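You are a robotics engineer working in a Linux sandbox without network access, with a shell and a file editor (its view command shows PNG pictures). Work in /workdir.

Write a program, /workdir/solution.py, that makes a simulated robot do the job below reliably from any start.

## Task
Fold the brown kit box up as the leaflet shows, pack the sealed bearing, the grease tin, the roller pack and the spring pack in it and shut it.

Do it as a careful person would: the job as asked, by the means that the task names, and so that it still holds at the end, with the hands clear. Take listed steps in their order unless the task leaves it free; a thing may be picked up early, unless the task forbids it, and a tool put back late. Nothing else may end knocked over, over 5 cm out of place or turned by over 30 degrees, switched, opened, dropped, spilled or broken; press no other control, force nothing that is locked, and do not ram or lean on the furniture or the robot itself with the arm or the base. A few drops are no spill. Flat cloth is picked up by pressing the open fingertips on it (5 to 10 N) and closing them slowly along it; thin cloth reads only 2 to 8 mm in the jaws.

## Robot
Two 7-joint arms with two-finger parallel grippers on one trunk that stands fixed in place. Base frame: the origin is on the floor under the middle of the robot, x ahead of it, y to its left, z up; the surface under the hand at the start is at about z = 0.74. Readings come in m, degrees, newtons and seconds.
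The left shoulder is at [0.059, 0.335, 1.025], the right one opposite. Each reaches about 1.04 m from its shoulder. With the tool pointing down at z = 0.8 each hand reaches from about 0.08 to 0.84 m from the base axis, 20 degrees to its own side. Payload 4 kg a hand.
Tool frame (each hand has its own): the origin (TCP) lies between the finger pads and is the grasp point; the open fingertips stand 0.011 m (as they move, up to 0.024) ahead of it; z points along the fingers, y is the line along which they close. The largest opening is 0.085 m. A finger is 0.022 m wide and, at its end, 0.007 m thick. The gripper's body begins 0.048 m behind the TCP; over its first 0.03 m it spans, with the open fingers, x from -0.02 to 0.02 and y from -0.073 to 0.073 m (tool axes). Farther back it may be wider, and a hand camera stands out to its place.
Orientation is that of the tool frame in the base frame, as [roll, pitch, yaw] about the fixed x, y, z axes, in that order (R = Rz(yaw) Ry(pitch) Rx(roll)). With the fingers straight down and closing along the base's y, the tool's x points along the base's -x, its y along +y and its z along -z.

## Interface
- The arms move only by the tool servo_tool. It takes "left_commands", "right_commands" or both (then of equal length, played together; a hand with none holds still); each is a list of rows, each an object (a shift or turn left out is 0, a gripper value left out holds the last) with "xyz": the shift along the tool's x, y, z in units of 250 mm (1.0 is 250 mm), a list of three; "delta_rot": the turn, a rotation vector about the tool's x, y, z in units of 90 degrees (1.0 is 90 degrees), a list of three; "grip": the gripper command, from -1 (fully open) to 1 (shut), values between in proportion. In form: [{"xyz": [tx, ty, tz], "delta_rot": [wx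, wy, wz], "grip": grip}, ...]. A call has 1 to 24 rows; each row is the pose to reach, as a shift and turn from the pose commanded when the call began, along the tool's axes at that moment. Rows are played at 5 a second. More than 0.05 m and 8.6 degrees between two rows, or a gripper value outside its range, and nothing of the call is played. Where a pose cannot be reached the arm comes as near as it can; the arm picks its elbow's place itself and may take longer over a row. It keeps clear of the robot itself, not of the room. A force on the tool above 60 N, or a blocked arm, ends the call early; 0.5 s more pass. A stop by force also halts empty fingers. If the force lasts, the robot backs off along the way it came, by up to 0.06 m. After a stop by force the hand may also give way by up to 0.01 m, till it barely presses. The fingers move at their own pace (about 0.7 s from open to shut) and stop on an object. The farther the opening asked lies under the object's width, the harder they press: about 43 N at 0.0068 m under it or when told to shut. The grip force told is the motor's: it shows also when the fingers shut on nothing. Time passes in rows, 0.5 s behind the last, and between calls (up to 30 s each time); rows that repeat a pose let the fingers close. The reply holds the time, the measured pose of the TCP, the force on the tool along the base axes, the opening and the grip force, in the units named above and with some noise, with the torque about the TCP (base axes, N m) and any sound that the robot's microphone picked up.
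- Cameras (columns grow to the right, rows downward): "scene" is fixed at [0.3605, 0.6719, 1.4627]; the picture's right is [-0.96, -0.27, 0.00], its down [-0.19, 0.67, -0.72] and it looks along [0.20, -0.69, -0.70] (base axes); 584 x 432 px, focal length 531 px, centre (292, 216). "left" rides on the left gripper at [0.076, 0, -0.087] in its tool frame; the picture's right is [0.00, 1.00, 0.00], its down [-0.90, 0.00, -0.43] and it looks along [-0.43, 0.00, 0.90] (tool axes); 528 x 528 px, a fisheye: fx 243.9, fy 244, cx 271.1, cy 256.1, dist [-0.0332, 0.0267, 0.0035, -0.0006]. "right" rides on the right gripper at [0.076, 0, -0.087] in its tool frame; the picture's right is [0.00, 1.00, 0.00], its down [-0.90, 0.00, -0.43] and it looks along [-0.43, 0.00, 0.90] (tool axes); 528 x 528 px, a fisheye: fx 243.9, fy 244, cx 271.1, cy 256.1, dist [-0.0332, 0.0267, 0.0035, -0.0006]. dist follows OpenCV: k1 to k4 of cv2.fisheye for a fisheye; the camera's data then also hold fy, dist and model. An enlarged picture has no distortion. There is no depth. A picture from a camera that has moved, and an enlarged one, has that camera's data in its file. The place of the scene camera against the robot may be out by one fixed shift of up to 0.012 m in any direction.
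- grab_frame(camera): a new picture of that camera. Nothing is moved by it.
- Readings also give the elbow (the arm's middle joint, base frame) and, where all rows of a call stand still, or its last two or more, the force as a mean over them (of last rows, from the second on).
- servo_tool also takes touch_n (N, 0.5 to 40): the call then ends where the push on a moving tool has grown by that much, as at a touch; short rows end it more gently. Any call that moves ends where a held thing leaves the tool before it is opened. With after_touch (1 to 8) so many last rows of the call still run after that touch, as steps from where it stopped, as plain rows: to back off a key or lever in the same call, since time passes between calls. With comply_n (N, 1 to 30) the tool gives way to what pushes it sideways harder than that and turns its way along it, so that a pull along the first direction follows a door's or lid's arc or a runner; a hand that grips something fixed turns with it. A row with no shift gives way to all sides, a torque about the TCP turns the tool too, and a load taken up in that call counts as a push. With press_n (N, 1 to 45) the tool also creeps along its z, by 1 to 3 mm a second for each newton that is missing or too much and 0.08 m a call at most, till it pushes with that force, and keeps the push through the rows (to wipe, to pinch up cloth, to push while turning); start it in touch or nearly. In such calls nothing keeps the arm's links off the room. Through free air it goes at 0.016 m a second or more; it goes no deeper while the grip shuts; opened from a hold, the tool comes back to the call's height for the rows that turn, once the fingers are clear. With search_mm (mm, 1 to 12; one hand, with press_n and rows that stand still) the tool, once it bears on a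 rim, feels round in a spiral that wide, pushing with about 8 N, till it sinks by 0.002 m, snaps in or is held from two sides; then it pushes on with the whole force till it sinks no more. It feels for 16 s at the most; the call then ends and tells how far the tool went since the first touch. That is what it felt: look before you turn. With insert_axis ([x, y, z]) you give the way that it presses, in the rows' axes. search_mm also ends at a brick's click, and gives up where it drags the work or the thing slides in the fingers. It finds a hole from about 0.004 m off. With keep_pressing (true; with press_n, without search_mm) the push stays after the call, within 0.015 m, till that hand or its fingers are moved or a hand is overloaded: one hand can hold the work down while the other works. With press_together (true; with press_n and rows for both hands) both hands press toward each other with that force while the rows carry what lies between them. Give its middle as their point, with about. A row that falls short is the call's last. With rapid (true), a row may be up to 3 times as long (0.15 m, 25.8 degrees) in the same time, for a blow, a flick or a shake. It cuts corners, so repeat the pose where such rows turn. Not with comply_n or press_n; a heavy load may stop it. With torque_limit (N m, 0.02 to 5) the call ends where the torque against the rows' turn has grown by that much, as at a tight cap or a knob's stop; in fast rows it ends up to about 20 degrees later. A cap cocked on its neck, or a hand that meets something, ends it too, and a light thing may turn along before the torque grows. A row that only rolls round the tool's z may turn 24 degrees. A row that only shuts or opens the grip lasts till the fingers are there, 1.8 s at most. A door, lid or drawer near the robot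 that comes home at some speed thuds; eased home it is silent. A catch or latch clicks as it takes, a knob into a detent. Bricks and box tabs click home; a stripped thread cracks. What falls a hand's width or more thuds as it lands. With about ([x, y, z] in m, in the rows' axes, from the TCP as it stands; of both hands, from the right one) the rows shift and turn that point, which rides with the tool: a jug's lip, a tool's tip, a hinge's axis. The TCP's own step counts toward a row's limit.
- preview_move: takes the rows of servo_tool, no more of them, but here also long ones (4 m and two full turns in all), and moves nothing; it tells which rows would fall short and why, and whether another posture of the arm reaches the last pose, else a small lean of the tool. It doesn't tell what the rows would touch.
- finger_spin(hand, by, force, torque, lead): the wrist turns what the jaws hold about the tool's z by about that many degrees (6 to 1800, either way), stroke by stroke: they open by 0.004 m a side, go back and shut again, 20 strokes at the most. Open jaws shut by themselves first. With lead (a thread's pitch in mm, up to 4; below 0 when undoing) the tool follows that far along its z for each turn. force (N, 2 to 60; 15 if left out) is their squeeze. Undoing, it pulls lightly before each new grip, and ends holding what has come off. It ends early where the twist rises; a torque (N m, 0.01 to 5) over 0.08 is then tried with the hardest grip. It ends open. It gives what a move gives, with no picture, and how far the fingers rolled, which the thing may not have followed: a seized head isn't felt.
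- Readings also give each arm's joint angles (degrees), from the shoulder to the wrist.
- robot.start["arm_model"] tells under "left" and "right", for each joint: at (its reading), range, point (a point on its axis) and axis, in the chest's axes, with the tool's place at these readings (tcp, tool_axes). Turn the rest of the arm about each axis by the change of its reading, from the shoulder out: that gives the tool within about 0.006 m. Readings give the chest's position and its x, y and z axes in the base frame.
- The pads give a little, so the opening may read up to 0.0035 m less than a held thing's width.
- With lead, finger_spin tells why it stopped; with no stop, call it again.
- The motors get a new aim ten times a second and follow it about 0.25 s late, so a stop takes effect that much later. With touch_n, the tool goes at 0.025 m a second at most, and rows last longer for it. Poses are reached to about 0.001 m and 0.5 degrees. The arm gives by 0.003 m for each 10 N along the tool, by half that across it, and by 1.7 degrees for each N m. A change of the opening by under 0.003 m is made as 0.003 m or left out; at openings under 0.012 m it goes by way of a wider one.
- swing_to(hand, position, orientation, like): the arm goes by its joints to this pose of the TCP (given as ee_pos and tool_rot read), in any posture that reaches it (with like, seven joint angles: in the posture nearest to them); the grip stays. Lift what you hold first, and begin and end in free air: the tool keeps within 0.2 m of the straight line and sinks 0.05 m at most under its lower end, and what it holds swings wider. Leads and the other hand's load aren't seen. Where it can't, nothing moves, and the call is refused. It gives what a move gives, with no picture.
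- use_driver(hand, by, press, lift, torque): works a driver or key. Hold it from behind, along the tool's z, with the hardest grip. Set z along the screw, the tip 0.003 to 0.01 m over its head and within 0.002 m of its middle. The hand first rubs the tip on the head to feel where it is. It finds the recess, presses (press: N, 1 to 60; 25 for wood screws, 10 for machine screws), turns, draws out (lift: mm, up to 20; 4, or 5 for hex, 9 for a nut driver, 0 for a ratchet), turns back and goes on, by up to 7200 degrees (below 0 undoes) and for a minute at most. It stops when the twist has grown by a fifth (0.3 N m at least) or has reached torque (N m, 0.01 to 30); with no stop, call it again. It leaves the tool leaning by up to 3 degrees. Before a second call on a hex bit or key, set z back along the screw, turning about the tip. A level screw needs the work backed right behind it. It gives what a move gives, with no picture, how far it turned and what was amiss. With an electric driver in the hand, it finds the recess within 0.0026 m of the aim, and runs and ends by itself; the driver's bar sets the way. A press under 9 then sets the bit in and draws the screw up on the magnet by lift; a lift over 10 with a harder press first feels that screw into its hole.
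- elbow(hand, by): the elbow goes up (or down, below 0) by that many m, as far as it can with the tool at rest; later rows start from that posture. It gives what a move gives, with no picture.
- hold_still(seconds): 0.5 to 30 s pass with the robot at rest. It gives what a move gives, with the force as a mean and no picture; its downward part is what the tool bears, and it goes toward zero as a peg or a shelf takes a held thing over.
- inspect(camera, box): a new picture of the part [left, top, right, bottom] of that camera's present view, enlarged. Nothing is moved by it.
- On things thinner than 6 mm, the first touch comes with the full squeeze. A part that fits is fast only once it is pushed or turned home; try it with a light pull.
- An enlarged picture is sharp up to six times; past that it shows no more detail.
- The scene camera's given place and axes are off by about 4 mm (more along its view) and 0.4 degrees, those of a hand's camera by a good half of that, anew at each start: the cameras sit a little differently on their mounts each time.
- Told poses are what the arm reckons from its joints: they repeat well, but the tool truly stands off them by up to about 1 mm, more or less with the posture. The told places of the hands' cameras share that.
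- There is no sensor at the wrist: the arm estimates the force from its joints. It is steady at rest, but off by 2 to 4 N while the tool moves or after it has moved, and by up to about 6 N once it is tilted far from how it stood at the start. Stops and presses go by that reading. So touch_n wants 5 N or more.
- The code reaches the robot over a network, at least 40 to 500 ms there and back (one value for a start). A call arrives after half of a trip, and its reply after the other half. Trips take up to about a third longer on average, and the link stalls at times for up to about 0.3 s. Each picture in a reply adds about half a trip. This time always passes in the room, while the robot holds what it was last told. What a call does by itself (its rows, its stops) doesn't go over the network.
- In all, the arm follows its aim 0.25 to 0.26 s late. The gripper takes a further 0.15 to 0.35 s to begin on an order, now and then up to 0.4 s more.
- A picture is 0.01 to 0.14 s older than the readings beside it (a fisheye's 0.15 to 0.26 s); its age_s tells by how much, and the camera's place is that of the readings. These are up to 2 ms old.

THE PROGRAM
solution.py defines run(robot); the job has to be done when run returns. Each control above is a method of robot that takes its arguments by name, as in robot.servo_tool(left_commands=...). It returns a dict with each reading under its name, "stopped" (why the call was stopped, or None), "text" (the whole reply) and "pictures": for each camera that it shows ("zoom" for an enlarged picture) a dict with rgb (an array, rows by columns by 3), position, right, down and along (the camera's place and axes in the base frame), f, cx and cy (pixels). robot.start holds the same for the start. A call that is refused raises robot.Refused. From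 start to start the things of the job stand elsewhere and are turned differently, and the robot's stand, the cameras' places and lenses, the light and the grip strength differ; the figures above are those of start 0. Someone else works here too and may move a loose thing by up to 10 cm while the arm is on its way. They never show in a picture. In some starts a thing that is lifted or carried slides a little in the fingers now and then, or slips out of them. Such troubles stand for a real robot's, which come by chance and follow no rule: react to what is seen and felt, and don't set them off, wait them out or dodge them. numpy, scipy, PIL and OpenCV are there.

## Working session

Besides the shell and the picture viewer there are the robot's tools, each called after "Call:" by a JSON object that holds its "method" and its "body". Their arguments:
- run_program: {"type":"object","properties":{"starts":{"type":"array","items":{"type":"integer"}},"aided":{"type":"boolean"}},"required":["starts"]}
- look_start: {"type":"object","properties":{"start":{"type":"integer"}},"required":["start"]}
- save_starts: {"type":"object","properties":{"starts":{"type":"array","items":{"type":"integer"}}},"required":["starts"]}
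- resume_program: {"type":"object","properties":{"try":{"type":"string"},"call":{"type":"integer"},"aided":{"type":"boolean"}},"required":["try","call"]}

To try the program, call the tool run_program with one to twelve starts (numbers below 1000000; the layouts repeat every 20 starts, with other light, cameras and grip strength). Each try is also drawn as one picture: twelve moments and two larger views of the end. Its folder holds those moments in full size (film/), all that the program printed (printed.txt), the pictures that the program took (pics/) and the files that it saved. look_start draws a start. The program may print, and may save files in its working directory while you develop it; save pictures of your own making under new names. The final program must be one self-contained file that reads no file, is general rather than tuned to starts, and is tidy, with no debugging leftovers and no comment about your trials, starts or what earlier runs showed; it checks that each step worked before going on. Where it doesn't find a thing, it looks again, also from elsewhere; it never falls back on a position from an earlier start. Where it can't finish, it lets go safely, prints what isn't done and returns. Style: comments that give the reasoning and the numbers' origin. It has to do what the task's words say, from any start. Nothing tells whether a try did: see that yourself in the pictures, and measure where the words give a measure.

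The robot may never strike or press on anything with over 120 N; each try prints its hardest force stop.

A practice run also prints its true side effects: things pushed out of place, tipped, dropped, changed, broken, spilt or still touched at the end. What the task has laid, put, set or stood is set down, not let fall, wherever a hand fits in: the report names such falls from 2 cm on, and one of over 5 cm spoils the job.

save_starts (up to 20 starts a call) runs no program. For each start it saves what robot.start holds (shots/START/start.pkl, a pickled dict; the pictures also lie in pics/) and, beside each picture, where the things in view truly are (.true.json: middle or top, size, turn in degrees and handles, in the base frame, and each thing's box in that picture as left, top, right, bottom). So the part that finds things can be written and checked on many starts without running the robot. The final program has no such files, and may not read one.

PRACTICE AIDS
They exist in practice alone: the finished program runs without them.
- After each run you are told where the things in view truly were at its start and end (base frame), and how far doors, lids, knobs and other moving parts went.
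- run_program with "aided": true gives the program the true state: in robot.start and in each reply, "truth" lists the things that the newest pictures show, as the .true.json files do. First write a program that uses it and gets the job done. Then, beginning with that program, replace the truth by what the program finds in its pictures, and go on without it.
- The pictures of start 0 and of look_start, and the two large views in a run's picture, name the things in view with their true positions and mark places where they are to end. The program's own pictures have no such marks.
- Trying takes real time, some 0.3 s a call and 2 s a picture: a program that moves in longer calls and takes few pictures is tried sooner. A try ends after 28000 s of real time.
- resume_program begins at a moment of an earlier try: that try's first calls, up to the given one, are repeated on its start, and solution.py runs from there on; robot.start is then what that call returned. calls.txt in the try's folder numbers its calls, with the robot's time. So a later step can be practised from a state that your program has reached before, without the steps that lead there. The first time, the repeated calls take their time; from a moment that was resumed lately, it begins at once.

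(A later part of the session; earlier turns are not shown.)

```bash
cd /workdir; sed -n 910,1230p solution.py
```

```text
def mirrored(x, y, z, azimuth=0.0, lean=0.0):
    """Poses of the two open hands at mirrored places over the bench."""
    return {hand: Pose(np.array([x, s * y, z], float), down(s * azimuth, lean), OPEN)
            for hand, s in zip(HANDS, (1, -1))}


# Places to look from.  A camera looks 25 degrees back toward its fingers, which hide what lies
# beyond them, so it is turned to the side to see the ground in front of the robot.
VIEWS = [(480, 240, 270), (400, 170, 270, 90, 10), (380, 330, 250, 90, 12),
         (540, 380, 280, 0, -10), (540, 130, 320, 0, -25)]


class Worker:
    """Looking, holding and carrying: what the steps of the job have in common."""

    def __init__(self, robot):
        self.robot, self.arms = robot, Arms(robot)
        self.mounts = {hand: np.zeros(6) for hand in HANDS}
        self.box = self.bench = self.place = None
        self.stages = []                # the needs of the stages that are still to come
        self.parts = []                 # where they were last seen or put
        self.loaded = None              # the hand that carries a part
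        self.retries = 0                # of the step in hand

    @property
    def frame(self):
        return Frame(self.box["x"], self.box["y"], self.box["yaw"])

    def move(self, **how):
        return self.arms.move(self.frame, **how)

    def pose(self, hand):
        return self.frame.local(self.arms.aim[hand])

    def reachable(self, hand, pose):
        return self.frame.local(within_reach(hand, self.frame.world(pose)))

    def jaws(self, hand, w):
        """Sets the jaws, waits for them (up to 1.1 s in all) and returns their reading."""
        self.arms.move(WORLD, **{hand: [self.arms.aim[hand]._replace(w=w)]}, settle=4)
        return self.arms.measured(hand).w

    def lower(self, hand, *path):
        """Goes where there should be room, gently enough to stop if there is none."""
        if not self.move(**{hand: path}, touch=10):
            raise Missed

    def free_height(self):
        """Where fingertips pass over all of the box."""
        return max(110.0, box_height(self.box) + 35)

    def travel(self, frame, settle=2, **poses):
        """A move through free air, which need not end just at its aim."""
        with suppress(Missed):
            self.arms.move(WORLD, settle=settle,
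                           **{hand: [within_reach(hand, frame.world(pose))] for hand, pose in poses.items()})

    def rise(self, height):
        poses = {hand: shifted(aim, (height - fingertips(aim)[2]) * Z)
                 for hand, aim in self.arms.aim.items() if fingertips(aim)[2] < height - 1}
        if poses:
            self.travel(WORLD, 0, **poses)

    def straighten(self):
        """Takes the posture that serves the whole job: elbows up, and the wrists' roll mid-way."""
        for hand, pose in mirrored(*VIEWS[0]).items():
            roll = -13 * np.sign(pose.p[1])
            self.arms.swing(hand, pose, [roll, 18, 0, 95, 0, 67, roll])

    def hands_off(self):
        """Lifts the hands over the box, and unwinds the arms if an elbow has wandered far round."""
        self.rise(self.free_height() if self.box else 200)
        if any(abs(self.arms.reply[hand + "_joint angles"][2]) > 90 for hand in HANDS):
            self.travel(WORLD, **mirrored(*VIEWS[0]))
            self.straighten()

    # ---- looking

    def read(self, reply, hand):
        """The hand's picture in a list, which is empty if it cannot be read."""
        try:
            return [Picture(reply["pictures"][hand], self.mounts[hand])]
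        except Unreadable:
            return []

    def pictures(self, hand):
        if np.linalg.norm(self.arms.lag(hand)) > 2:     # in free air, so the aim was not reached
            self.arms.take_reading_as_aim(hand)
        return self.read(self.robot.grab_frame(camera=hand), hand)

    def stand_aside(self, hand):
        self.travel(WORLD, 0, **{hand: mirrored(450, 380, 270)[hand]})

    def view_from(self, frame, **poses):
        """Pictures from these poses.  Where one camera is dazzled, the other stands in for it."""
        self.travel(frame, **poses)
        pictures = {hand: self.pictures(hand) for hand in HANDS}
        for hand, other in (HANDS, HANDS[::-1]):
            if pictures[hand] and not pictures[other]:
                self.stand_aside(other)
                pose = frame.world(poses[other])
                self.travel(WORLD, **{hand: shifted(pose, (np.clip(pose.p[1], -130, 130) - pose.p[1]) * Y)})
                pictures[other] = self.pictures(hand)
                self.travel(frame, 0, **{hand: poses[hand]})
                break
        return pictures["left"] + pictures["right"]

    def views(self):
        """Ever more pictures of the whole bench."""
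        self.hands_off()
        pictures = []
        for place in VIEWS:
            pictures = pictures + self.view_from(WORLD, **mirrored(*place))
            if len(pictures) >= 4:
                yield pictures

    def find_box(self):
        """Finds the flat blank, whose known outline then tells how the cameras sit on their mounts."""
        self.straighten()
        for pictures in self.views():
            box = find_blank(pictures)
            if box:
                for place in ((480, 130, 200, 90), (490, 135, 180)):
                    pictures = pictures + self.view_from(WORLD, **mirrored(*place))
                pictures += self.read(self.robot.start, "left") + self.read(self.robot.start, "right")
                box, support = refine(box, pictures, mounts=list(self.mounts.values()))
                if support > 500 and misfit(box, pictures) < 0.03:
                    self.box = box
                    return
        raise Trouble("the kit box was not found")

    def survey(self):
        """Finds the box, the four parts and all else on the bench anew."""
        box = None
        for pictures in self.views():
            box = track(self.box, pictures)
            if box:
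                self.box, self.bench = box, Bench(pictures, box, self.parts)
                if len(self.bench.parts) == 4:
                    break
        if not box or not self.bench.parts:
            raise Trouble("the box and its parts were not found again")
        self.parts = self.bench.parts

    def look(self, *moved):
        """Takes the hands off and finds the box, and the angles of the creases that were worked."""
        self.hands_off()
        # Seen from one place, a panel's edge lies in the same line at two angles; hence the offset.
        height = max(175, box_height(self.box) + 125)
        pictures = self.view_from(self.frame, left=tip((-30, 120, height), down(), OPEN),
                                  right=tip((-130, -150, height), down(0, -15), OPEN))
        box = pictures and track(self.box, pictures, moved)
        if not box:
            box = next(filter(None, (track(self.box, pictures, moved) for pictures in self.views())), None)
        if not box:
            raise Trouble("the box is not as expected")
        self.box = box

    def attempt(self, step, *how):
        try:
            step(*how)
        except Missed:
            self.let_go()

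    def insist(self, undone, step, done, creases=(), tries=4):
        """Repeats a step until what is seen and felt afterwards shows that it is done."""
        for retries in range(tries):
            self.retries = retries
            if self.stages and self.off_place() > 35:
                self.arrange()
            if done():
                return
            self.attempt(step)
            self.look(*creases)
        if not done():
            raise Trouble(undone)

    # ---- holding

    def press(self, hand, spot, axes, force):
        """Holds the card down with a shut finger, so that the finger feels force (box axes)."""
        # The finger's end measures 22 by 14 mm; when it leans, a corner touches first.
        height = CARD + 11 * abs(axes[2, 0]) + 7 * abs(axes[2, 1])
        self.move(**{hand: [tip((*spot, 100), axes), tip((*spot, 65), axes)]})
        self.lower(hand, tip((*spot, height + 6), axes))
        self.jaws(hand, SHUT)
        tare = self.arms.force(hand)
        self.move(**{hand: [tip((*spot, height - force[2] / 4), axes)]}, step=5, settle=2)
        # A stretched arm is half as stiff as a bent one, so the push is set by feel.
        for _ in range(8):
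            excess = self.frame.R.T @ (self.arms.force(hand) - tare) - force
            if abs(excess).max() < 2.5:
                return
            self.move(**{hand: [shifted(self.pose(hand), np.clip(excess / 1.8, -6, 6))]}, step=5, settle=2)
        if excess[2] < -force[2] / 3:
            raise Missed

    def let_go(self):
        """Sets down what is carried, and opens jaws that hold something."""
        if self.loaded:
            aim = self.arms.aim[self.loaded]
            self.arms.move(WORLD, **{self.loaded: [shifted(aim, (15 - aim.p[2]) * Z)]}, touch=7)
            self.loaded = None
        for hand in HANDS:
            w = self.arms.measured(hand).w
            if w > self.arms.aim[hand].w + 1.5:
                self.jaws(hand, min(w + 14, OPEN))

    # ---- carrying

    def carry(self, part, target, floor=0.0):
        """Takes a part to the frame target.  False if it was not there or slipped on the way."""
        height = max(150, self.free_height())
        self.rise(height)
        hand, grip, axes = best_grip(self.bench, self.box, part)
        self.stand_aside("right" if hand == "left" else "left")
        open_w, shut_w = part.kind.width + 16, part.kind.width - 10
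        # Leaning jaws have a corner that is lower than their middle.
        low = GRIP_HEIGHT + abs(axes[2, :2]) @ (8, open_w / 2)

        def at(frame, height, w=shut_w):
            return within_reach(hand, frame.world(tip((0, 0, height), axes, w)))

        def go(*path, **how):
            return self.arms.move(WORLD, **{hand: path}, **how)

        def way(start, end, height, w=shut_w):
            # By shares, as the hand may have to turn the long way round.
            return [at(start.toward(end, share), height, w) for share in (0.25, 0.5, 0.75, 1)]

        def holding():
            return self.arms.measured(hand).w > shut_w + 3

        def set_down(frame, ground):
            """Returns how much too high the part was stopped."""
            go(at(frame, ground + low - 2), touch=7, carrying=True)
            return self.arms.measured(hand).p[2] - at(frame, ground + low).p[2]

        aim = self.arms.aim[hand]
        go(*way(Frame(*aim.p[:2], np.degrees(np.arctan2(aim.R[1, 0], aim.R[0, 0]))), grip, height, open_w), settle=2)
        for picture in self.pictures(hand):     # someone may have moved it meanwhile
            if picture.at(picture.bench, picture.project(part_points(part, part.kind.height / 2)[None])).mean() > 0.8:
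                return False
            for seen in PartFinder([picture], self.box, self.bench.outline).confirm([part], 16, 1):
                grip = Frame(seen.x, seen.y, grip.yaw + seen.yaw - part.yaw)
        base = CARD * (abs(self.frame.local((part.x, part.y, 0))).max() < 80)
        go(at(grip, height, open_w), at(grip, 60 if base else 45, open_w))
        if not go(at(grip, base + low, open_w), touch=8) or abs(self.jaws(hand, shut_w) - part.kind.width) > 5:
            self.jaws(hand, open_w)
            return False
        self.loaded = hand
        height = carrying_height(self.box, part, axes, grip, target) + low - GRIP_HEIGHT
        kept = go(at(grip, height), *way(grip, target, height), step=22, carrying=True) and holding()
        if kept and set_down(target, floor) > 14 and holding():
            # It has come down on something as high as a part, so it goes back.
            kept = False
            if go(at(target, height), *way(target, grip, height), step=22, carrying=True):
                set_down(grip, base)
        self.loaded = None
        self.jaws(hand, part.kind.width + 9)
        if kept:
            self.parts = [Part(part.kind, *target) if other is part else other for other in self.parts]
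        return kept

    # ---- making room

    def off_place(self):
        """How far the box lies from where it should; a degree moves its ends by 4 mm."""
        now = self.frame
        return apart(now, self.place) + 4 * abs(now.yaw - self.place.yaw)

    def drag(self):
        """Slides the box to its place by its near side."""
        def grip(z, w=50):
            return tip((-81.5, 0, z), down(90), w)

        start = self.frame
        self.move(left=[grip(120), grip(65)], right=[tip((-60, -290, 200), down(), OPEN)])
        self.lower("left", grip(20))
        self.move(left=[grip(20, 8)], step=5, settle=1)
        if not 1 < self.jaws("left", SHUT) < 7:
            raise Missed
        held = {hand: self.pose(hand) for hand in HANDS}    # the right hand keeps its distance
        self.arms.move(WORLD, step=12, step_turn=3, settle=2, **{
            hand: [start.toward(self.place, share).world(pose) for share in np.linspace(0.1, 1, 10)]
            for hand, pose in held.items()})
        self.box.update(self.place._asdict())
        self.jaws("left", 50)

    def arrange(self):
        """Moves parts out of the way, and then the box to where the hands have room and reach.
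        Flat, it offers no hold, so its near side has to be folded where it lies."""
        handle = self.box["near side"] > 55
        for _ in range(10):
            self.survey()
            self.place = best_place(self.bench, self.frame, self.stages)
            ground = ground_needed(self.frame, self.place, self.stages)
            if not handle:
                self.place = self.frame
                ground = np.vstack([ground, self.frame.world(patch((-165, -129), (-16, 16)))])
            blocking = in_the_way(self.bench.parts, ground)
            if blocking:
                part = blocking[0]
                hand, grip, _ = best_grip(self.bench, self.box, part)
                spot = parking_spot(self.bench, part, hand, np.vstack([ground, *faces(self.box)]))
                self.attempt(self.carry, part, Frame(spot[0], spot[1], grip.yaw))
                continue
            self.look()
            if self.off_place() > 12:
                self.attempt(self.drag)
                self.look()
            if self.off_place() <= 12:
                return
        raise Trouble("no room was found to work on the box")


def jaws_between(inner, outer, lean=0.0):
    """Jaws that close along v, with the lowest corners of their pads at these two places (v, z)."""
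    dv, dz = np.subtract(outer, inner)
    return tip((0, outer[0], outer[1] + 11 * sin(lean)), down(0, lean, np.degrees(np.arctan2(-dz, dv))),
```

```bash
cd /workdir; sed -n 1230,1670p solution.py
```

```text
    return tip((0, outer[0], outer[1] + 11 * sin(lean)), down(0, lean, np.degrees(np.arctan2(-dz, dv))),
               min(np.hypot(dv, dz), OPEN), -1)


# Packs along the back and round parts along the front, 10 mm clear of where the wings and
# the flap come down and with room for a finger between the two rows.
SLOTS = [(PACK, 34, -38), (PACK, -34, -38), (ROUND, 33, 22), (ROUND, -33, 22)]


class Job(Worker):
    """The leaflet's steps.  A crease is elastic up to 9 degrees and keeps 0.56 of what it is bent
    beyond that, so most panels have to be bent well past where they are to stay."""

    def __init__(self, robot):
        super().__init__(robot)
        self.felt = set()               # what the fingers have found to be in place

    def run(self):
        self.find_box()
        self.stages = [TRAY_NEEDS, LID_NEEDS]
        for s in (-1, 1):
            side = SIDE[s] + " side"
            self.arrange()
            self.insist(f"the {side} is not up", lambda: self.fold_side(s), lambda: self.box[side] > 62, [side], 6)
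        for e in (1, -1):
            for s in (-1, 1):
                ear = f"{SIDE[s]} {END[e]} ear"
                self.insist(f"the {ear} is not in", lambda: self.fold_ear(s, e), lambda: self.box[ear] > 70, [ear])
        front = ["front wall", "inner wall"]
        self.insist("the front wall is not up", self.raise_front, lambda: self.box["front wall"] > 35, front, 6)
        # Breaking the fresh crease may push the box along, so that is done apart from the roll.
        self.insist("the inner wall is not bent", self.bend_front,
                    lambda: self.box["wall top"] + self.box["inner wall"] > 40, front)
        self.insist("the inner wall is not rolled in", self.roll_front,
                    lambda: "inner wall" in self.felt and self.box["front wall"] > 75, front)
        self.insist("the tabs are not in their slots", self.seat_tabs, lambda: "tabs" in self.felt)
        self.stages = [LID_NEEDS]
        self.arrange()
        lid = ["back wall", "lid"]
        self.insist("the back wall is not raised", self.raise_lid, lambda: self.box["back wall"] > 15, lid)
        self.stages = []
        for s in (1, -1):
            wing = SIDE[s] + " wing"
            self.insist(f"the {wing} is not folded", lambda: self.fold_wing(s),
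                        lambda: self.box[wing] > 35, lid + [wing])
        self.insist("the flap is not folded", self.fold_flap, lambda: self.box["flap"] > 35, lid + ["flap"])
        self.felt.discard("tabs")       # holding the box by its front wall has lifted them a little
        self.insist("the tabs are not in their slots", self.seat_tabs, lambda: "tabs" in self.felt)
        self.pack()
        self.look()
        self.insist("the lid is not bent", self.bend_lid, lambda: self.box["lid"] > 10, lid)
        self.insist("the wings are not in", self.tuck_wings,
                    lambda: self.lid_gap() < 40, lid + ["far wing", "near wing"])
        self.insist("the flap is not in", self.tuck_flap,
                    lambda: "flap" in self.felt and self.lid_gap() < 13, lid + ["flap"])
        # The walls hide the last 4 degrees of the lid from the cameras; those are felt.
        self.insist("the lid is not shut", self.press_lid, lambda: "lid" in self.felt and self.lid_gap() < 6, lid)
        self.rise(200)

    def lid_gap(self):
        """By how many degrees the lid stands open."""
        return 180 - self.box["back wall"] - self.box["lid"]

    # ---- the tray

    def fold_side(self, s):
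        """Lifts a side's edge with a rubber pad, or, once it stands high enough, bends it over."""
        name, holder, axes = SIDE[s] + " side", down(0, -s * 10, -35), down(90, s * 3)
        start, w = self.box[name], OPEN if self.box[name] < 25 else SHUT

        def finger(out, z):
            return tip((s * (81.5 + out), 0, z), axes, w, s)

        self.move(left=[shifted(finger(55, 120), 120 * Y)], right=[tip((-s * 40, -70, 110), holder)])
        self.move(left=[finger(55, 70)], right=[tip((-s * 40, 0, 100), holder)])
        # The holding finger stands in line with the other's push, or the blank would turn.
        self.press("right", (-s * 40, 0), holder, (-s * 4, 0, 24))
        if w == OPEN:
            # The edge lies 48 mm from the crease; aiming short of that gives the pad its grip.
            arc = [finger(r * cos(a), r * sin(a) - 1 - 2 * (a == 0)) for a, r in (
                (0, 39.5), (10, 40), (20, 40), (30, 40.5), (45, 41.5), (58, 42.5), (70, 43.5)) if a >= start - 8]
            height = max(-2, 48 * sin(start) - 7)
            self.lower("left", finger(53, max(height, 6)))
            self.move(left=[finger(53, height), arc[0]], step=5, settle=1)
            # The fresh crease takes 6 N to break, which the pad holds with 9.5 mm (15 N); more after a slip.
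            more = np.clip(9.5 + 0.6 * self.retries - s * (self.frame.R.T @ self.arms.lag("left"))[0], 0, 5)
            self.move(left=[shifted(pose, -s * more * X) for pose in arc], step=5)
            self.move(left=[finger(53, 43), finger(53, 70)], step=20)
            self.box[name] = 30.0
        else:
            def behind(a, r=37):        # the finger is 14 mm thick
                return finger(r * cos(a) + 7 + 1.5 * sin(a), 1.5 + r * sin(a) - 1.5 * cos(a))

            self.lower("left", finger(55.5, 15))
            # At about 147 degrees the ears would jam on the blank.
            self.move(left=[behind(35, 40), behind(55, 39), behind(70, 38), *map(behind, (90, 110, 128, 141))],
                      step=7, settle=1)
            self.move(left=[*map(behind, (128, 110, 90)), finger(24, 42), finger(24, 90)], step=15)
            self.box[name] = 70.0
        self.move(left=[shifted(finger(24, 120), 120 * Y)], right=[tip((-s * 40, -70, 110), holder)])

    def pinch_ear(self, hand, s, e):
        """Hooks an ear round with one finger and pinches it flat against its side."""
        name = f"{SIDE[s]} {END[e]} ear"

        def finger(inward, beyond, w=44, z=26):     # from the corner of the floor
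            return tip((s * (81.5 - inward), e * (83 + beyond), z), down(90 * e), w, -s * e)

        hook = [(27, 30)] if self.box[name] > 60 else [(-42, 14), (-25, 30), (-6, 40), (14, 36), (27, 20)]
        self.move(**{hand: [finger(*hook[0], z=100), finger(*hook[0], z=65)]})
        self.lower(hand, finger(*hook[0]))
        self.move(**{hand: [finger(*spot) for spot in hook[1:] + [(29, 0), (22, -18)]]}, step=10)
        self.move(**{hand: [finger(17, -21, 30), finger(12, -22, 19), finger(7.5, -22, 9)]}, step=4, settle=2)
        self.move(**{hand: [finger(22, -16, 40), finger(29, 2), finger(27, 22), finger(27, 22, z=100)]}, step=15)
        self.box[name] = 90.0

    def fold_ear(self, s, e):
        hand, other = HANDS[::e]
        holder = down(0, 0, -e * 20)
        self.move(**{hand: [tip((s * 80, e * 140, 130), down(90 * e), 44)], other: [tip((0, -e * 90, 130), holder)]})
        self.press(other, (0, -e * 50), holder, (0, 0, 20))
        self.pinch_ear(hand, s, e)
        self.move(**{hand: [tip((0, e * 150, 130), down(90 * e), 44)], other: [tip((0, -e * 60, 110), holder)]})

    def raise_front(self):
        """Lifts the front panels' free edge a little; once a finger fits under it, swings them up."""
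        R, t = placements(self.box)["inner wall"]
        edge = self.frame.local(R @ (0, 188, 0) + t)
        holder = down(0, 0, -25)

        def pad(v, z, lean=3, w=OPEN):
            return tip((0, v, z), down(0, 0, lean), w, -1)

        self.move(left=[pad(200, 120)], right=[tip((0, -30, 110), holder)])
        self.press("right", (0, -30), holder, (0, 3, 24))
        if edge[2] < 6:
            self.move(left=[pad(196, 35)])
            self.lower("left", pad(196, 6))
            self.move(left=[pad(196, -1), pad(180, -1.5)], step=5, settle=2)
            # Where the edge stopped the pad tells the preload that keeps it there.
            felt = 180 + (self.frame.R.T @ self.arms.lag("left"))[1] - 188.5
            self.move(left=[pad(v + felt, z) for v, z in ((180, 8), (178, 16), (174, 24), (168, 34))], step=5)
            self.move(left=[pad(v + felt, z) for v, z in (
                (174, 26), (180, 18), (184, 14), (192, 14), (200, 14))], step=4)
            self.box["front wall"] = 6.0
        else:
            self.move(left=[pad(202, 35, 30, 34)], settle=2)
            self.lower("left", pad(200, 12, 30, 34))
            self.move(left=[pad(198, 3.5, 30, 34), pad(181, 3.5, 30, 34)], step=8)
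            self.move(left=[pad(86.5 + 89 * cos(a), 1.5 + 89 * sin(a), lean, 34) for a, lean in (
                (10, 30), (20, 28), (35, 25), (50, 20), (70, 15), (88, 10))], step=8)
            # Against the ears the wall stops, and the next crease begins to bend.
            self.move(left=[pad(v, z, 5, 34) for v, z in ((72, 87), (60, 78), (54, 70))], step=6)
            self.move(left=[pad(v, z, 5, 34) for v, z in (
                (62, 80), (80, 88), (110, 86), (140, 78), (160, 74))], step=12)
            self.box.update({"front wall": 50.0, "wall top": 16.0, "inner wall": 6.0})
        self.move(left=[shifted(self.pose("left"), 60 * Z)], right=[tip((0, -35, 110), holder)])

    def bend_front(self):
        """Strokes the inner wall down over the front ears.  The right hand stays on the box."""
        def hold(z, w):
            return tip((0, -84, z), down(-90), w)

        def finger(v, z):
            return tip((0, v, z), down(0, 0, 10))

        # The sides still lean out, which lifts the ears' tips into the roll.  Pressing the back
        # ears down stands both sides upright and holds the box as well.
        self.move(left=[finger(165, 135)], right=[hold(110, OPEN)])
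        self.lower("right", hold(62, OPEN))
        self.move(right=[hold(44, OPEN), hold(38, 78), hold(33, 72)], step=6, settle=2)
        self.lower("left", finger(165, 62))
        self.move(left=[finger(*spot) for spot in (
            (130, 76), (100, 84), (75, 84), (58, 72), (50, 56), (48, 44), (50, 34), (55, 26))], step=6)
        self.move(left=[finger(*spot) for spot in (
            (48, 46), (52, 60), (66, 74), (90, 82), (120, 82), (135, 82), (135, 125))], step=12)
        self.box.update({"front wall": 51.0, "wall top": 42.0, "inner wall": 27.0})

    def roll_front(self):
        """Rolls the inner wall on between the jaws and pinches it upright."""
        def roll():
            """The outer finger backs the wall while the inner one follows the panel round."""
            self.move(left=[jaws_between((105, 125), (155, 75)), jaws_between((70, 90), (122, 32))])
            self.move(left=[jaws_between((55, 90), (103, 35)), jaws_between((44, 84), (87, 36))], step=8, settle=1)
            for inner, outer in (((50, 73), 34), ((54, 66), 33), ((52, 56), 32), ((52, 45), 30), ((55, 36), 27),
                                 ((61, 28), 24), ((68, 23), 21), ((75, 20), 19), ((79, 19), 18)):
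                self.move(left=[jaws_between(inner, (87, outer))], step=8, settle=2)
                if self.arms.measured("left").w > max(self.arms.aim["left"].w + 6, 28):
                    return False        # the panel has jammed, but it is bent enough for the next try
            self.move(left=[jaws_between((62, 18), (98, 18))], settle=3)
            self.move(left=[jaws_between((62, 18), (98, 18), 20)])     # makes room for the right hand
            return True

        def pinch():
            """Brings the tabs, which drag on the floor, over their slots.  The inner pad rises
            as it pushes; if it dragged the wall down, they would wedge."""
            for v, z, outer in ((62, 7.6, 95), (68, 9, 92.5), (72, 10.3, 90.5),
                                (75, 11.2, 89), (79, 11.8, 87.5), (82, 12, 86)):
                self.move(left=[jaws_between((v, z), (outer, 12), 20)], step=8, settle=2)
            return 6 < self.arms.measured("left").w < 11.5      # two walls with the ears' gap between

        self.felt.discard("inner wall")
        self.bend_front()
        off_ears = [tip((0, -84, z), down(-90), OPEN) for z in (37, 70)]
        if roll() and any(pinch() for _ in range(3)):
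            self.catch_tabs(off_ears)
            self.felt.add("inner wall")
            self.box.update({"front wall": 90.0, "wall top": 88.0, "inner wall": 92.0,
                             "far side": 90.0, "near side": 90.0})
        else:
            z = max(12, fingertips(self.pose("left"))[2] - 10)
            self.move(left=[jaws_between((50, z), (108, z))], step=8, settle=2)
            self.move(left=[shifted(self.pose("left"), 90 * Z)], right=off_ears, step=15)

    def catch_tabs(self, off_ears):
        """The two creases share the roll unevenly, which leaves the tabs up to 3 mm above their slots.
        So the jaws ease to the wall's own thickness, and the right hand presses it down between them."""
        axes = down(-90, -24, -12)
        self.move(right=off_ears, step=15)
        self.move(right=[tip((-55, -20, 100), axes)])
        self.jaws("left", 9.5)
        self.press_wall("right", -55, axes, 33)
        self.move(left=[jaws_between((53, 12), (113, 12), 20)], right=[tip((-55, -60, 110), axes)], settle=2)
        self.move(left=[shifted(self.pose("left"), 90 * Z)], step=15)

    def press_wall(self, hand, u, axes, force):
        """Presses on the front wall's top until the tabs click, or with that force; returns the finger's height."""
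        self.arms.heard = ""
        self.move(**{hand: [tip((u, 81, z), axes) for z in (100, 68)]}, settle=3)
        tare = self.arms.force(hand)[2]
        for z in range(54, 17, -4):     # stretched across, the right arm gives 0.8 mm for a newton
            self.move(**{hand: [tip((u, 81, z), axes)]}, step=4, settle=2)
            if "click" in self.arms.heard or self.arms.force(hand)[2] - tare > force:
                break
        height = z + self.arms.lag(hand)[2]
        self.move(**{hand: [tip((u, 81, 75), axes)]}, step=8)
        return height

    def seat_tabs(self):
        """The tabs click into the floor, and the wall is then 52 mm high, less what the finger sinks in."""
        if 46 < self.press_wall("left", 0, down(), 28) < 53 or "click" in self.arms.heard:
            self.felt.add("tabs")
        self.box.update({"wall top": 90.0, "inner wall": 90.0})

    # ---- the lid

    def hold_wall(self, right):
        """The left hand grips the front wall, the wrist leaning out of the other's way."""
        def grip(z, w=40):
            return tip((15, 83, z), down(0, 15), w)

        self.move(left=[grip(120)], right=[right])
        self.move(left=[grip(65)])
        self.lower("left", grip(22))
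        self.move(left=[grip(22, 8)], settle=1)
        if not 6 < self.jaws("left", SHUT) < 13:
            raise Missed

    def raise_lid(self):
        """Tips the tray so that a finger gets under the lid, and swings the back wall up by it."""
        self.hold_wall(tip((-40, -160, 130), down(-90), 44))
        for s in (-1, 1):               # holding them down has unbent the back ears, which would stop the wall
            self.pinch_ear("right", s, -1)
        self.move(right=[tip((0, -250, 130), down(-45), SHUT)])
        level, pivot, tilt = self.pose("left"), np.array([0, 88, 0]), turn(X, -9)

        def under(back, lean):
            return tip(on_lid(back, 0, 175, -9), down(0, 0, lean))

        self.move(left=[Pose(pivot + tilt @ (level.p - pivot), tilt @ level.R, SHUT)],
                  right=[tip((0, -365, 110), down(0, 0, -45))])
        self.move(right=[tip((0, -360, 14), down(0, 0, -45)), tip((0, -310, 14), down(0, 0, -45))], step=25)
        self.move(left=[level], right=[under(12, -45)], step_turn=3, settle=1)
        self.move(right=[under(*stop) for stop in ((25, -45), (45, -40), (65, -30), (80, -25), (96, -20))],
                  step=15, settle=1)
        self.move(right=[under(back, -30) for back in (80, 60, 45, 30, 20)] + [tip((0, -365, 85), down(0, 0, -30))],
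                  step=20)
        self.box.update({"back wall": 28.0, "lid": 0.0})
        self.let_go()

    def fold_wing(self, s):
        """Takes a wing between the jaws and turns it to 95 degrees: bent further, it would
        no longer press on the side wall, and only that keeps the lid shut."""
        name, rest = SIDE[s] + " wing", (self.box["back wall"], self.box["lid"])
        start = self.box[name]
        self.hold_wall(shifted(wing_grip(s, *rest, start, 70, 87), 60 * Z))
        self.move(right=[wing_grip(s, *rest, start, 70, 87)])
        self.lower("right", wing_grip(s, *rest, start, 70))
        self.move(right=[wing_grip(s, 60, 0, start, 30)], step=20)
        self.move(right=[wing_grip(s, 60, 0, start, SHUT)], settle=3)
        if self.arms.measured("right").w > 1.5:
            self.move(right=[wing_grip(s, 60, 0, fold, SHUT) for fold in (45, 70, 95)], step_turn=5, settle=1)
            self.move(right=[wing_grip(s, 60, 0, 50, SHUT)], step_turn=5)
            self.box[name] = start = 50.0
        self.jaws("right", 40)
        self.move(right=[wing_grip(s, *rest, start, 50), wing_grip(s, *rest, start, 50, 87)])
        self.let_go()

    def fold_flap(self):
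        """Takes the flap between the jaws and turns it to 105 degrees, lowering the lid meanwhile."""
        def grip(back, lid, fold, w=SHUT, out=15, slope=None):
            slope = back + lid + fold if slope is None else slope
            return tip(on_lid(back, lid, 163, u=-25) + out * np.array([0, -cos(slope), sin(slope)]),
                       down(0, 0, slope - 90), w)

        rest, start = (self.box["back wall"], self.box["lid"]), self.box["flap"]
        self.hold_wall(shifted(grip(*rest, start, OPEN, 90, 45 + start), 40 * Z))
        self.move(right=[grip(*rest, start, OPEN, 90, 45 + start)])
        self.lower("right", grip(*rest, start, OPEN, 15, 45 + start))
        self.move(right=[grip(55, 0, start, 30)], step=20)
        self.move(right=[grip(55, 0, start)], settle=3)
        end = 55, 0, start
        if self.arms.measured("right").w > 1.5:
            self.move(right=[grip(back, 0, fold) for back, fold in ((50, 25), (42, 50), (36, 75), (30, 105))],
                      step_turn=5, settle=1)
            self.move(right=[grip(30, 0, 75), grip(30, 0, 52)], step_turn=5)
            end, self.box["flap"] = (30, 0, 52), 52.0
        self.jaws("right", 40)
        self.move(right=[grip(*end, 40, 90)])
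        self.let_go()

    # ---- packing and shutting

    def pack(self):
        """Fills the slots; each round begins with a look at where all four parts now are."""
        for _ in range(12):
            self.survey()
            loose, empty = list(self.bench.parts), []
            for kind, u, v in SLOTS:
                slot = Frame(*self.frame.world((u, v, 0))[:2], self.frame.yaw)
                there = [part for part in loose if part.kind is kind and apart(part, slot) < 9]
                loose = [part for part in loose if not any(part is other for other in there)]
                if not there:
                    empty.append((kind, slot))
            if not empty:
                return
            choices = [(part, slot) for kind, slot in empty for part in loose if part.kind is kind]
            if not choices:
                raise Trouble(f"a {empty[0][0].name} was not found")

            def rank(part, slot):
                # A part that has slipped into the box may lie in another's slot.
                blocked = any(apart(other, slot) < 50 for other in loose if other is not part)
                return blocked, apart(part, self.frame) > 90, part.kind is ROUND, apart(part, slot)

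            self.attempt(self.carry, *min(choices, key=lambda choice: rank(*choice)), CARD)
        raise Trouble("not all parts are packed")

    def bend_lid(self):
        """Pushes the lid from behind until the back wall stands and the lid's own crease bends."""
        axes, rest = down(0, 0, -45), (self.box["back wall"], self.box["lid"])

        def behind(back, lid, off=-9):
            return tip(on_lid(back, lid, 135, off), axes)

        self.move(right=[tip((0, -380, self.free_height()), axes)])
        self.move(right=[tip((0, -370, 80), axes), behind(*rest, -30)])
        self.move(right=[behind(*stop) for stop in ((45, 7), (65, 7), (88, 7), (90, 20), (90, 35), (90, 50))], step=15)
        self.move(right=[behind(*stop) for stop in ((80, 42), (60, 33), (40, 25), (25, 20))], step=20)
        self.move(right=[shifted(self.pose("right"), -70 * Y)])
        self.box.update({"back wall": 44.0, "lid": 20.0})

    def tuck_wings(self):
        """A finger on each side presses the wings in and leads the lid down by them."""
        def both(*stops):
            return {hand: [wing_pusher(s, *stop) for stop in stops] for hand, s in zip(HANDS, (-1, 1))}

        rest = self.box["back wall"], self.box["lid"]
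        start = both((130, *rest, 17))
        above = self.free_height() - on_lid(*rest, 105)[2]
        over = {hand: self.reachable(hand, shifted(path[0], above * Z)) for hand, path in start.items()}
        self.move(left=[shifted(over["left"], 200 * Y)], right=[shifted(over["right"], -60 * Y)])
        self.move(**{hand: [over[hand], *start[hand]] for hand in HANDS}, settle=2)
        tare = self.arms.force("right") - self.arms.force("left")
        # The wings go to about 100 degrees; under 87 they would land on the side walls.
        self.move(**both(*((u, *rest, off) for u, off in ((116, 17), (100, 21), (92, 25), (86, 28), (82, 29)))),
                  step=6, settle=3)
        if (self.frame.R.T @ (self.arms.force("right") - self.arms.force("left") - tare))[0] < 4:    # 5 N each, if met
            self.move(**start, step=8)
            return
        self.move(**both(*((82, *stop, 29) for stop in (
            (62, 22), (84, 24), (90, 32), (90, 42), (90, 52), (90, 62), (90, 70)))), step=8, settle=1)
        self.move(**both((100, 90, 70, 29)), step=8)
        self.box.update({"back wall": 86.0, "lid": 70.0, "far wing": 87.0, "near wing": 87.0})
        self.rise(self.free_height())
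        self.move(left=[shifted(self.pose("left"), 150 * Y)])

    def back_up(self, above, ceiling):
        """A finger of the right hand goes behind the back wall, so that the box cannot slide away.
        That levers the lid up by 5 degrees, so the left hand first comes down to the pose ceiling."""
        axes = down(0, 0, -30)
        self.move(left=[above], right=[tip((0, -125, self.free_height()), axes)])
        self.move(right=[tip((0, -120, 70), axes)])
        self.lower("right", tip((0, -110, 36), axes))
        self.move(left=[ceiling], step=15)
        self.move(right=[tip((0, -95, 36), axes)], step=8)

    def tuck_flap(self):
        """One fingertip holds the lid at a known angle while the other folds the flap in behind the
        front wall; then the first presses on, and feels whether the flap has gone in."""
        def span(gap, fold, w=66):      # the outer pad ends on the flap, 25 mm from its crease
            a = gap - fold
            end = on_lid(88, 92 - gap, 163) + turn(X, a) @ (0, 25, CARD / 2)
            drop = 1.5 + 25 * sin(fold) - 1.5 * cos(fold)   # of that place under the lid's top
            return tip(end, down(0, 0, np.degrees(np.arcsin(drop / w)) - gap), w, -1)

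        # At 22 degrees the flap's end swings past the wall's top; it meets that height at 14.
        gap = min(22, self.lid_gap())
        self.back_up(shifted(span(gap, 35), 70 * Z), span(gap, 35))
        self.move(left=[span(gap, fold) for fold in (53, 70, 85, 97, 107)], step=4, settle=1)
        self.move(left=[span(15, 107), span(11, 106)], step=5, settle=1)
        self.move(left=[jaws_between((5, 64), (84, 64))], step=3, settle=3)
        if self.arms.lag("left")[2] < 4:
            self.felt.add("flap")
        self.move(left=[jaws_between((5, 85), (88, 85))], right=[shifted(self.pose("right"), -20 * Y)], step=8)
        self.box.update({"back wall": 88.0, "lid": 83.0, "flap": 90.0})

    def press_lid(self):
        def finger(z):
            return tip((0, 60, z), down(0, 0, 15))

        self.back_up(finger(125), finger(95))
        self.move(left=[finger(50)], step=3, touch=15, settle=3)
        if fingertips(self.arms.measured("left"))[2] < 55:  # shut, it lies 52 mm high, and the finger leans
            self.felt.add("lid")
        self.move(left=[finger(85)], right=[shifted(self.pose("right"), -20 * Y)], step=8)
        self.box.update({"back wall": 90.0, "lid": 90.0})


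def run(robot):
    job = Job(robot)
    try:
        job.run()
        print("The box is folded, packed and shut.")
    except (Trouble, robot.Refused) as trouble:
        print("Not done:", trouble)
        try:
            job.let_go()
            job.rise(230)
        except (Trouble, robot.Refused) as further:
            print("The hands could not be taken clear:", further)
```

Call:
{"method": "run_program", "body": {"starts": [110,111,112,113,114,115,116,117,118,119,126,127], "aided": false}}

```text
start 110: the program ran to its end; ended at 1078 s after 550 calls; force stops 0; side effects: none; picture: runs/089_start110/film.png
truly, at the start (base frame, m): brown kit box middle [0.488, 0.03, 0.741], turned -170.0 degrees; sealed bearing middle [0.623, 0.344, 0.749], turned -6.0 degrees; brown kit box inside top [0.489, 0.029, 0.743], turned -170.0 degrees; grease tin middle [0.513, 0.323, 0.75], turned -162.0 degrees; roller pack middle [0.538, -0.351, 0.751], turned 155.0 degrees; spring pack middle [0.738, -0.27, 0.751], turned -7.0 degrees; brown kit box lid middle [0.527, -0.183, 0.741], turned to 0.0 degrees (shut 90.0, open 0.0); brown kit box back wall middle [0.508, -0.079, 0.741], turned to -0.0 degrees (shut 90.0, open 0.0); brown kit box right lid wing middle [0.433, -0.204, 0.741], turned to 0.0 degrees (shut 90.0, open 0.0); brown kit box left lid wing middle [0.622, -0.17, 0.741], turned to 0.0 degrees (shut 90.0, open 0.0); brown kit box lid flap middle [0.545, -0.283, 0.741], turned to 0.0 degrees (shut 90.0, open 0.0); brown kit box right back ear middle [0.404, -0.097, 0.741], turned to 0.0 degrees (shut 90.0, open 0.0); brown kit box left back ear middle [0.612, -0.06, 0.741], turned to 0.0 degrees (shut 90.0, open 0.0); brown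 kit box wall top middle [0.464, 0.167, 0.741], turned to -0.0 degrees (shut 90.0, open 0.0); brown kit box inner wall middle [0.459, 0.194, 0.741], turned to 0.0 degrees (shut 90.0, open 0.0); brown kit box front wall middle [0.469, 0.14, 0.741], turned to -0.0 degrees (shut 90.0, open 0.0)
truly, at the end (base frame, m): brown kit box inside top [0.49, 0.036, 0.743], turned -180.0 degrees; brown kit box wall top middle [0.49, 0.122, 0.791], turned to 89.2 degrees (shut 90.0, open 0.0); brown kit box right front ear middle [0.437, 0.122, 0.766], turned to 89.6 degrees (shut 90.0, open 0.0); brown kit box front wall middle [0.49, 0.125, 0.766], turned to 89.4 degrees (shut 90.0, open 0.0); brown kit box lid flap middle [0.49, 0.114, 0.768], turned to 89.0 degrees (shut 90.0, open 0.0); brown kit box inner wall middle [0.49, 0.118, 0.766], turned to 90.0 degrees (shut 90.0, open 0.0); brown kit box lid middle [0.49, 0.033, 0.789], turned to 91.1 degrees (shut 90.0, open 0.0); brown kit box right lid wing middle [0.412, 0.036, 0.77], turned to 87.7 degrees (shut 90.0, open 0.0); brown kit box right side middle [0.408, 0.038, 0.766], turned to 89.3 degrees (shut 90.0, open 0.0); brown kit box back wall middle [0.49, -0.049, 0.766], turned to 89.6 degrees (shut 90.0, open 0.0); brown kit box left lid wing middle [0.567, 0.036, 0.77], turned to 87.7 degrees (shut 90.0, open 0.0); brown kit box left side middle [0.571, 0.038, 0.766], turned to 89.3 degrees (shut 90.0, open 0.0); yellow plug middle [0.419, -0.402, 0.747], turned -90.0 degrees; yellow plug middle [0.419, -0.448, 0.747], turned -90.0 degrees; yellow lead middle [0.572, -0.402, 0.743]; box leaflet middle [0.86, 0.067, 0.873], turned -83.0 degrees
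truly, parts that move: brown kit box lid turns from 90 (shut) to 0 (open) degrees: 0 at the start, -1.2 to 91.1 on the way, 91.1 at the end; brown kit box back wall turns from 90 (shut) to 0 (open) degrees: -0 at the start, -1.5 to 90.7 on the way, 89.6 at the end; brown kit box right lid wing turns from 90 (shut) to 0 (open) degrees: 0 at the start, 0 to 99.9 on the way, 87.7 at the end; brown kit box left lid wing turns from 90 (shut) to 0 (open) degrees: 0 at the start, 0 to 97.8 on the way, 87.7 at the end; brown kit box lid flap turns from 90 (shut) to 0 (open) degrees: 0 at the start, -0.5 to 104 on the way, 89 at the end; brown kit box right back ear turns from 90 (shut) to 0 (open) degrees: 0 at the start, -0.3 to 170.5 on the way, 95.4 at the end; brown kit box left back ear turns from 90 (shut) to 0 (open) degrees: 0 at the start, 0 to 172 on the way, 96.2 at the end; brown kit box wall top turns from 90 (shut) to 0 (open) degrees: -0 at the start, -0 to 98.3 on the way, 89.2 at the end
The box is folded, packed and shut.

start 111: the program ran to its end; ended at 1096 s after 499 calls; force stops 0; side effects: none; picture: runs/089_start111/film.png
truly, at the start (base frame, m): brown kit box middle [0.484, -0.01, 0.741], turned -163.0 degrees; sealed bearing middle [0.497, 0.286, 0.749], turned 129.0 degrees; brown kit box inside top [0.484, -0.012, 0.743], turned -163.0 degrees; grease tin middle [0.735, 0.178, 0.75], turned -115.0 degrees; roller pack middle [0.653, -0.383, 0.751], turned -25.0 degrees; spring pack middle [0.449, -0.369, 0.751], turned -48.0 degrees; brown kit box right lid wing middle [0.457, -0.249, 0.741], turned to 0.0 degrees (shut 90.0, open 0.0); brown kit box lid middle [0.548, -0.218, 0.741], turned to 0.0 degrees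 (shut 90.0, open 0.0); brown kit box front wall middle [0.451, 0.096, 0.741], turned to -0.0 degrees (shut 90.0, open 0.0); brown kit box wall top middle [0.443, 0.123, 0.741], turned to -0.0 degrees (shut 90.0, open 0.0); brown kit box inner wall middle [0.434, 0.149, 0.741], turned to 0.0 degrees (shut 90.0, open 0.0); brown kit box right back ear middle [0.415, -0.147, 0.741], turned to 0.0 degrees (shut 90.0, open 0.0); brown kit box back wall middle [0.517, -0.116, 0.741], turned to -0.0 degrees (shut 90.0, open 0.0); brown kit box right front ear middle [0.349, 0.066, 0.741], turned to -0.0 degrees (shut 90.0, open 0.0); brown kit box lid flap middle [0.578, -0.314, 0.741], turned to 0.0 degrees (shut 90.0, open 0.0); brown kit box left front ear middle [0.552, 0.129, 0.741], turned to -0.0 degrees (shut 90.0, open 0.0)
truly, at the end (base frame, m): brown kit box inside top [0.547, 0.041, 0.743], turned 178.0 degrees; brown kit box wall top middle [0.55, 0.126, 0.791], turned to 90.4 degrees (shut 90.0, open 0.0); brown kit box lid flap middle [0.55, 0.118, 0.769], turned to 86.9 degrees (shut 90.0, open 0.0); brown kit box front wall middle [0.55, 0.129, 0.766], turned to 89.4 degrees (shut 90.0, open 0.0); brown kit box inner wall middle [0.55, 0.122, 0.766], turned to 88.8 degrees (shut 90.0, open 0.0); brown kit box lid middle [0.546, 0.036, 0.79], turned to 92.7 degrees (shut 90.0, open 0.0); brown kit box right lid wing middle [0.469, 0.042, 0.771], turned to 87.7 degrees (shut 90.0, open 0.0); brown kit box right side middle [0.465, 0.046, 0.766], turned to 89.3 degrees (shut 90.0, open 0.0); brown kit box back wall middle [0.543, -0.045, 0.766], turned to 87.7 degrees (shut 90.0, open 0.0); brown kit box left lid wing middle [0.624, 0.036, 0.771], turned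 to 87.7 degrees (shut 90.0, open 0.0); brown kit box left side middle [0.628, 0.039, 0.766], turned to 89.3 degrees (shut 90.0, open 0.0); yellow plug middle [0.419, -0.452, 0.747], turned -90.0 degrees; box leaflet middle [0.831, -0.146, 0.873], turned -100.0 degrees; yellow lead middle [0.572, -0.452, 0.743]; yellow plug middle [0.419, -0.498, 0.747], turned -90.0 degrees
truly, parts that move: brown kit box right lid wing turns from 90 (shut) to 0 (open) degrees: 0 at the start, -0.1 to 99.7 on the way, 87.7 at the end; brown kit box lid turns from 90 (shut) to 0 (open) degrees: 0 at the start, -1.4 to 92.7 on the way, 92.7 at the end; brown kit box front wall turns from 90 (shut) to 0 (open) degrees: -0 at the start, -0 to 97.6 on the way, 89.4 at the end; brown kit box wall top turns from 90 (shut) to 0 (open) degrees: -0 at the start, -0 to 97.9 on the way, 90.4 at the end; brown kit box inner wall turns from 90 (shut) to 0 (open) degrees: 0 at the start, 0 to 110.6 on the way, 88.8 at the end; brown kit box right back ear turns from 90 (shut) to 0 (open) degrees: 0 at the start, -0.1 to 172 on the way, 91 at the end; brown kit box back wall turns from 90 (shut) to 0 (open) degrees: -0 at the start, -1.8 to 90.7 on the way, 87.7 at the end; brown kit box right front ear turns from 90 (shut) to 0 (open) degrees: -0 at the start, -0 to 172 on the way, 89.6 at the end
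The box is folded, packed and shut.

start 112: the program ran to its end; ended at 1123 s after 546 calls; force stops 0; side effects: none; picture: runs/089_start112/film.png
truly, at the start (base frame, m): brown kit box middle [0.552, 0.03, 0.741], turned 155.0 degrees; sealed bearing middle [0.473, 0.267, 0.749], turned 137.0 degrees; brown kit box inside top [0.552, 0.029, 0.743], turned 155.0 degrees; grease tin middle [0.758, 0.261, 0.75], turned -174.0 degrees; roller pack middle [0.729, -0.277, 0.751], turned -158.0 degrees; spring pack middle [0.676, -0.356, 0.751], turned 103.0 degrees; brown kit box left lid wing middle [0.547, -0.21, 0.741], turned to 0.0 degrees (shut 90.0, open 0.0); brown kit box lid middle [0.461, -0.167, 0.741], turned to -0.0 degrees (shut 90.0, open 0.0); brown kit box back wall middle [0.506, -0.071, 0.741], turned to -0.0 degrees (shut 90.0, open 0.0); brown kit box left back ear middle [0.602, -0.114, 0.741], turned to 0.0 degrees (shut 90.0, open 0.0); brown kit box lid flap middle [0.419, -0.259, 0.741], turned to 0.0 degrees (shut 90.0, open 0.0); brown kit box right lid wing middle [0.373, -0.13, 0.741], turned to 0.0 degrees (shut 90.0, open 0.0); brown kit box right back ear middle [0.41, -0.026, 0.741], turned to 0.0 degrees (shut 90.0, open 0.0); brown kit box right front ear middle [0.503, 0.177, 0.741], turned to -0.0 degrees (shut 90.0, open 0.0); brown kit box left side middle [0.649, -0.014, 0.741], turned to -0.0 degrees (shut 90.0, open 0.0); brown kit box inner wall middle [0.622, 0.182, 0.741], turned to -0.0 degrees (shut 90.0, open 0.0)
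truly, at the end (base frame, m): brown kit box inside top [0.535, 0.014, 0.743], turned 177.0 degrees; brown kit box wall top middle [0.539, 0.099, 0.79], turned to 93.2 degrees (shut 90.0, open 0.0); brown kit box right front ear middle [0.487, 0.102, 0.766], turned to 89.6 degrees (shut 90.0, open 0.0); brown kit box front wall middle [0.54, 0.102, 0.766], turned to 89.4 degrees (shut 90.0, open 0.0); brown kit box lid flap middle [0.539, 0.091, 0.768], turned to 87.4 degrees (shut 90.0, open 0.0); brown kit box inner wall middle [0.539, 0.095, 0.766], turned to 85.9 degrees (shut 90.0, open 0.0); brown kit box lid middle [0.534, 0.009, 0.789], turned to 92.4 degrees (shut 90.0, open 0.0); brown kit box right lid wing middle [0.457, 0.016, 0.77], turned to 87.8 degrees (shut 90.0, open 0.0); brown kit box right side middle [0.453, 0.02, 0.766], turned to 89.5 degrees (shut 90.0, open 0.0); brown kit box back wall middle [0.53, -0.072, 0.766], turned to 88.3 degrees (shut 90.0, open 0.0); brown kit box left lid wing middle [0.612, 0.007, 0.77], turned to 87.8 degrees (shut 90.0, open 0.0); brown kit box left side middle [0.616, 0.011, 0.766], turned to 89.5 degrees (shut 90.0, open 0.0); yellow plug middle [0.469, -0.452, 0.747], turned -90.0 degrees; yellow plug middle [0.469, -0.498, 0.747], turned -90.0 degrees; yellow lead middle [0.622, -0.452, 0.743]
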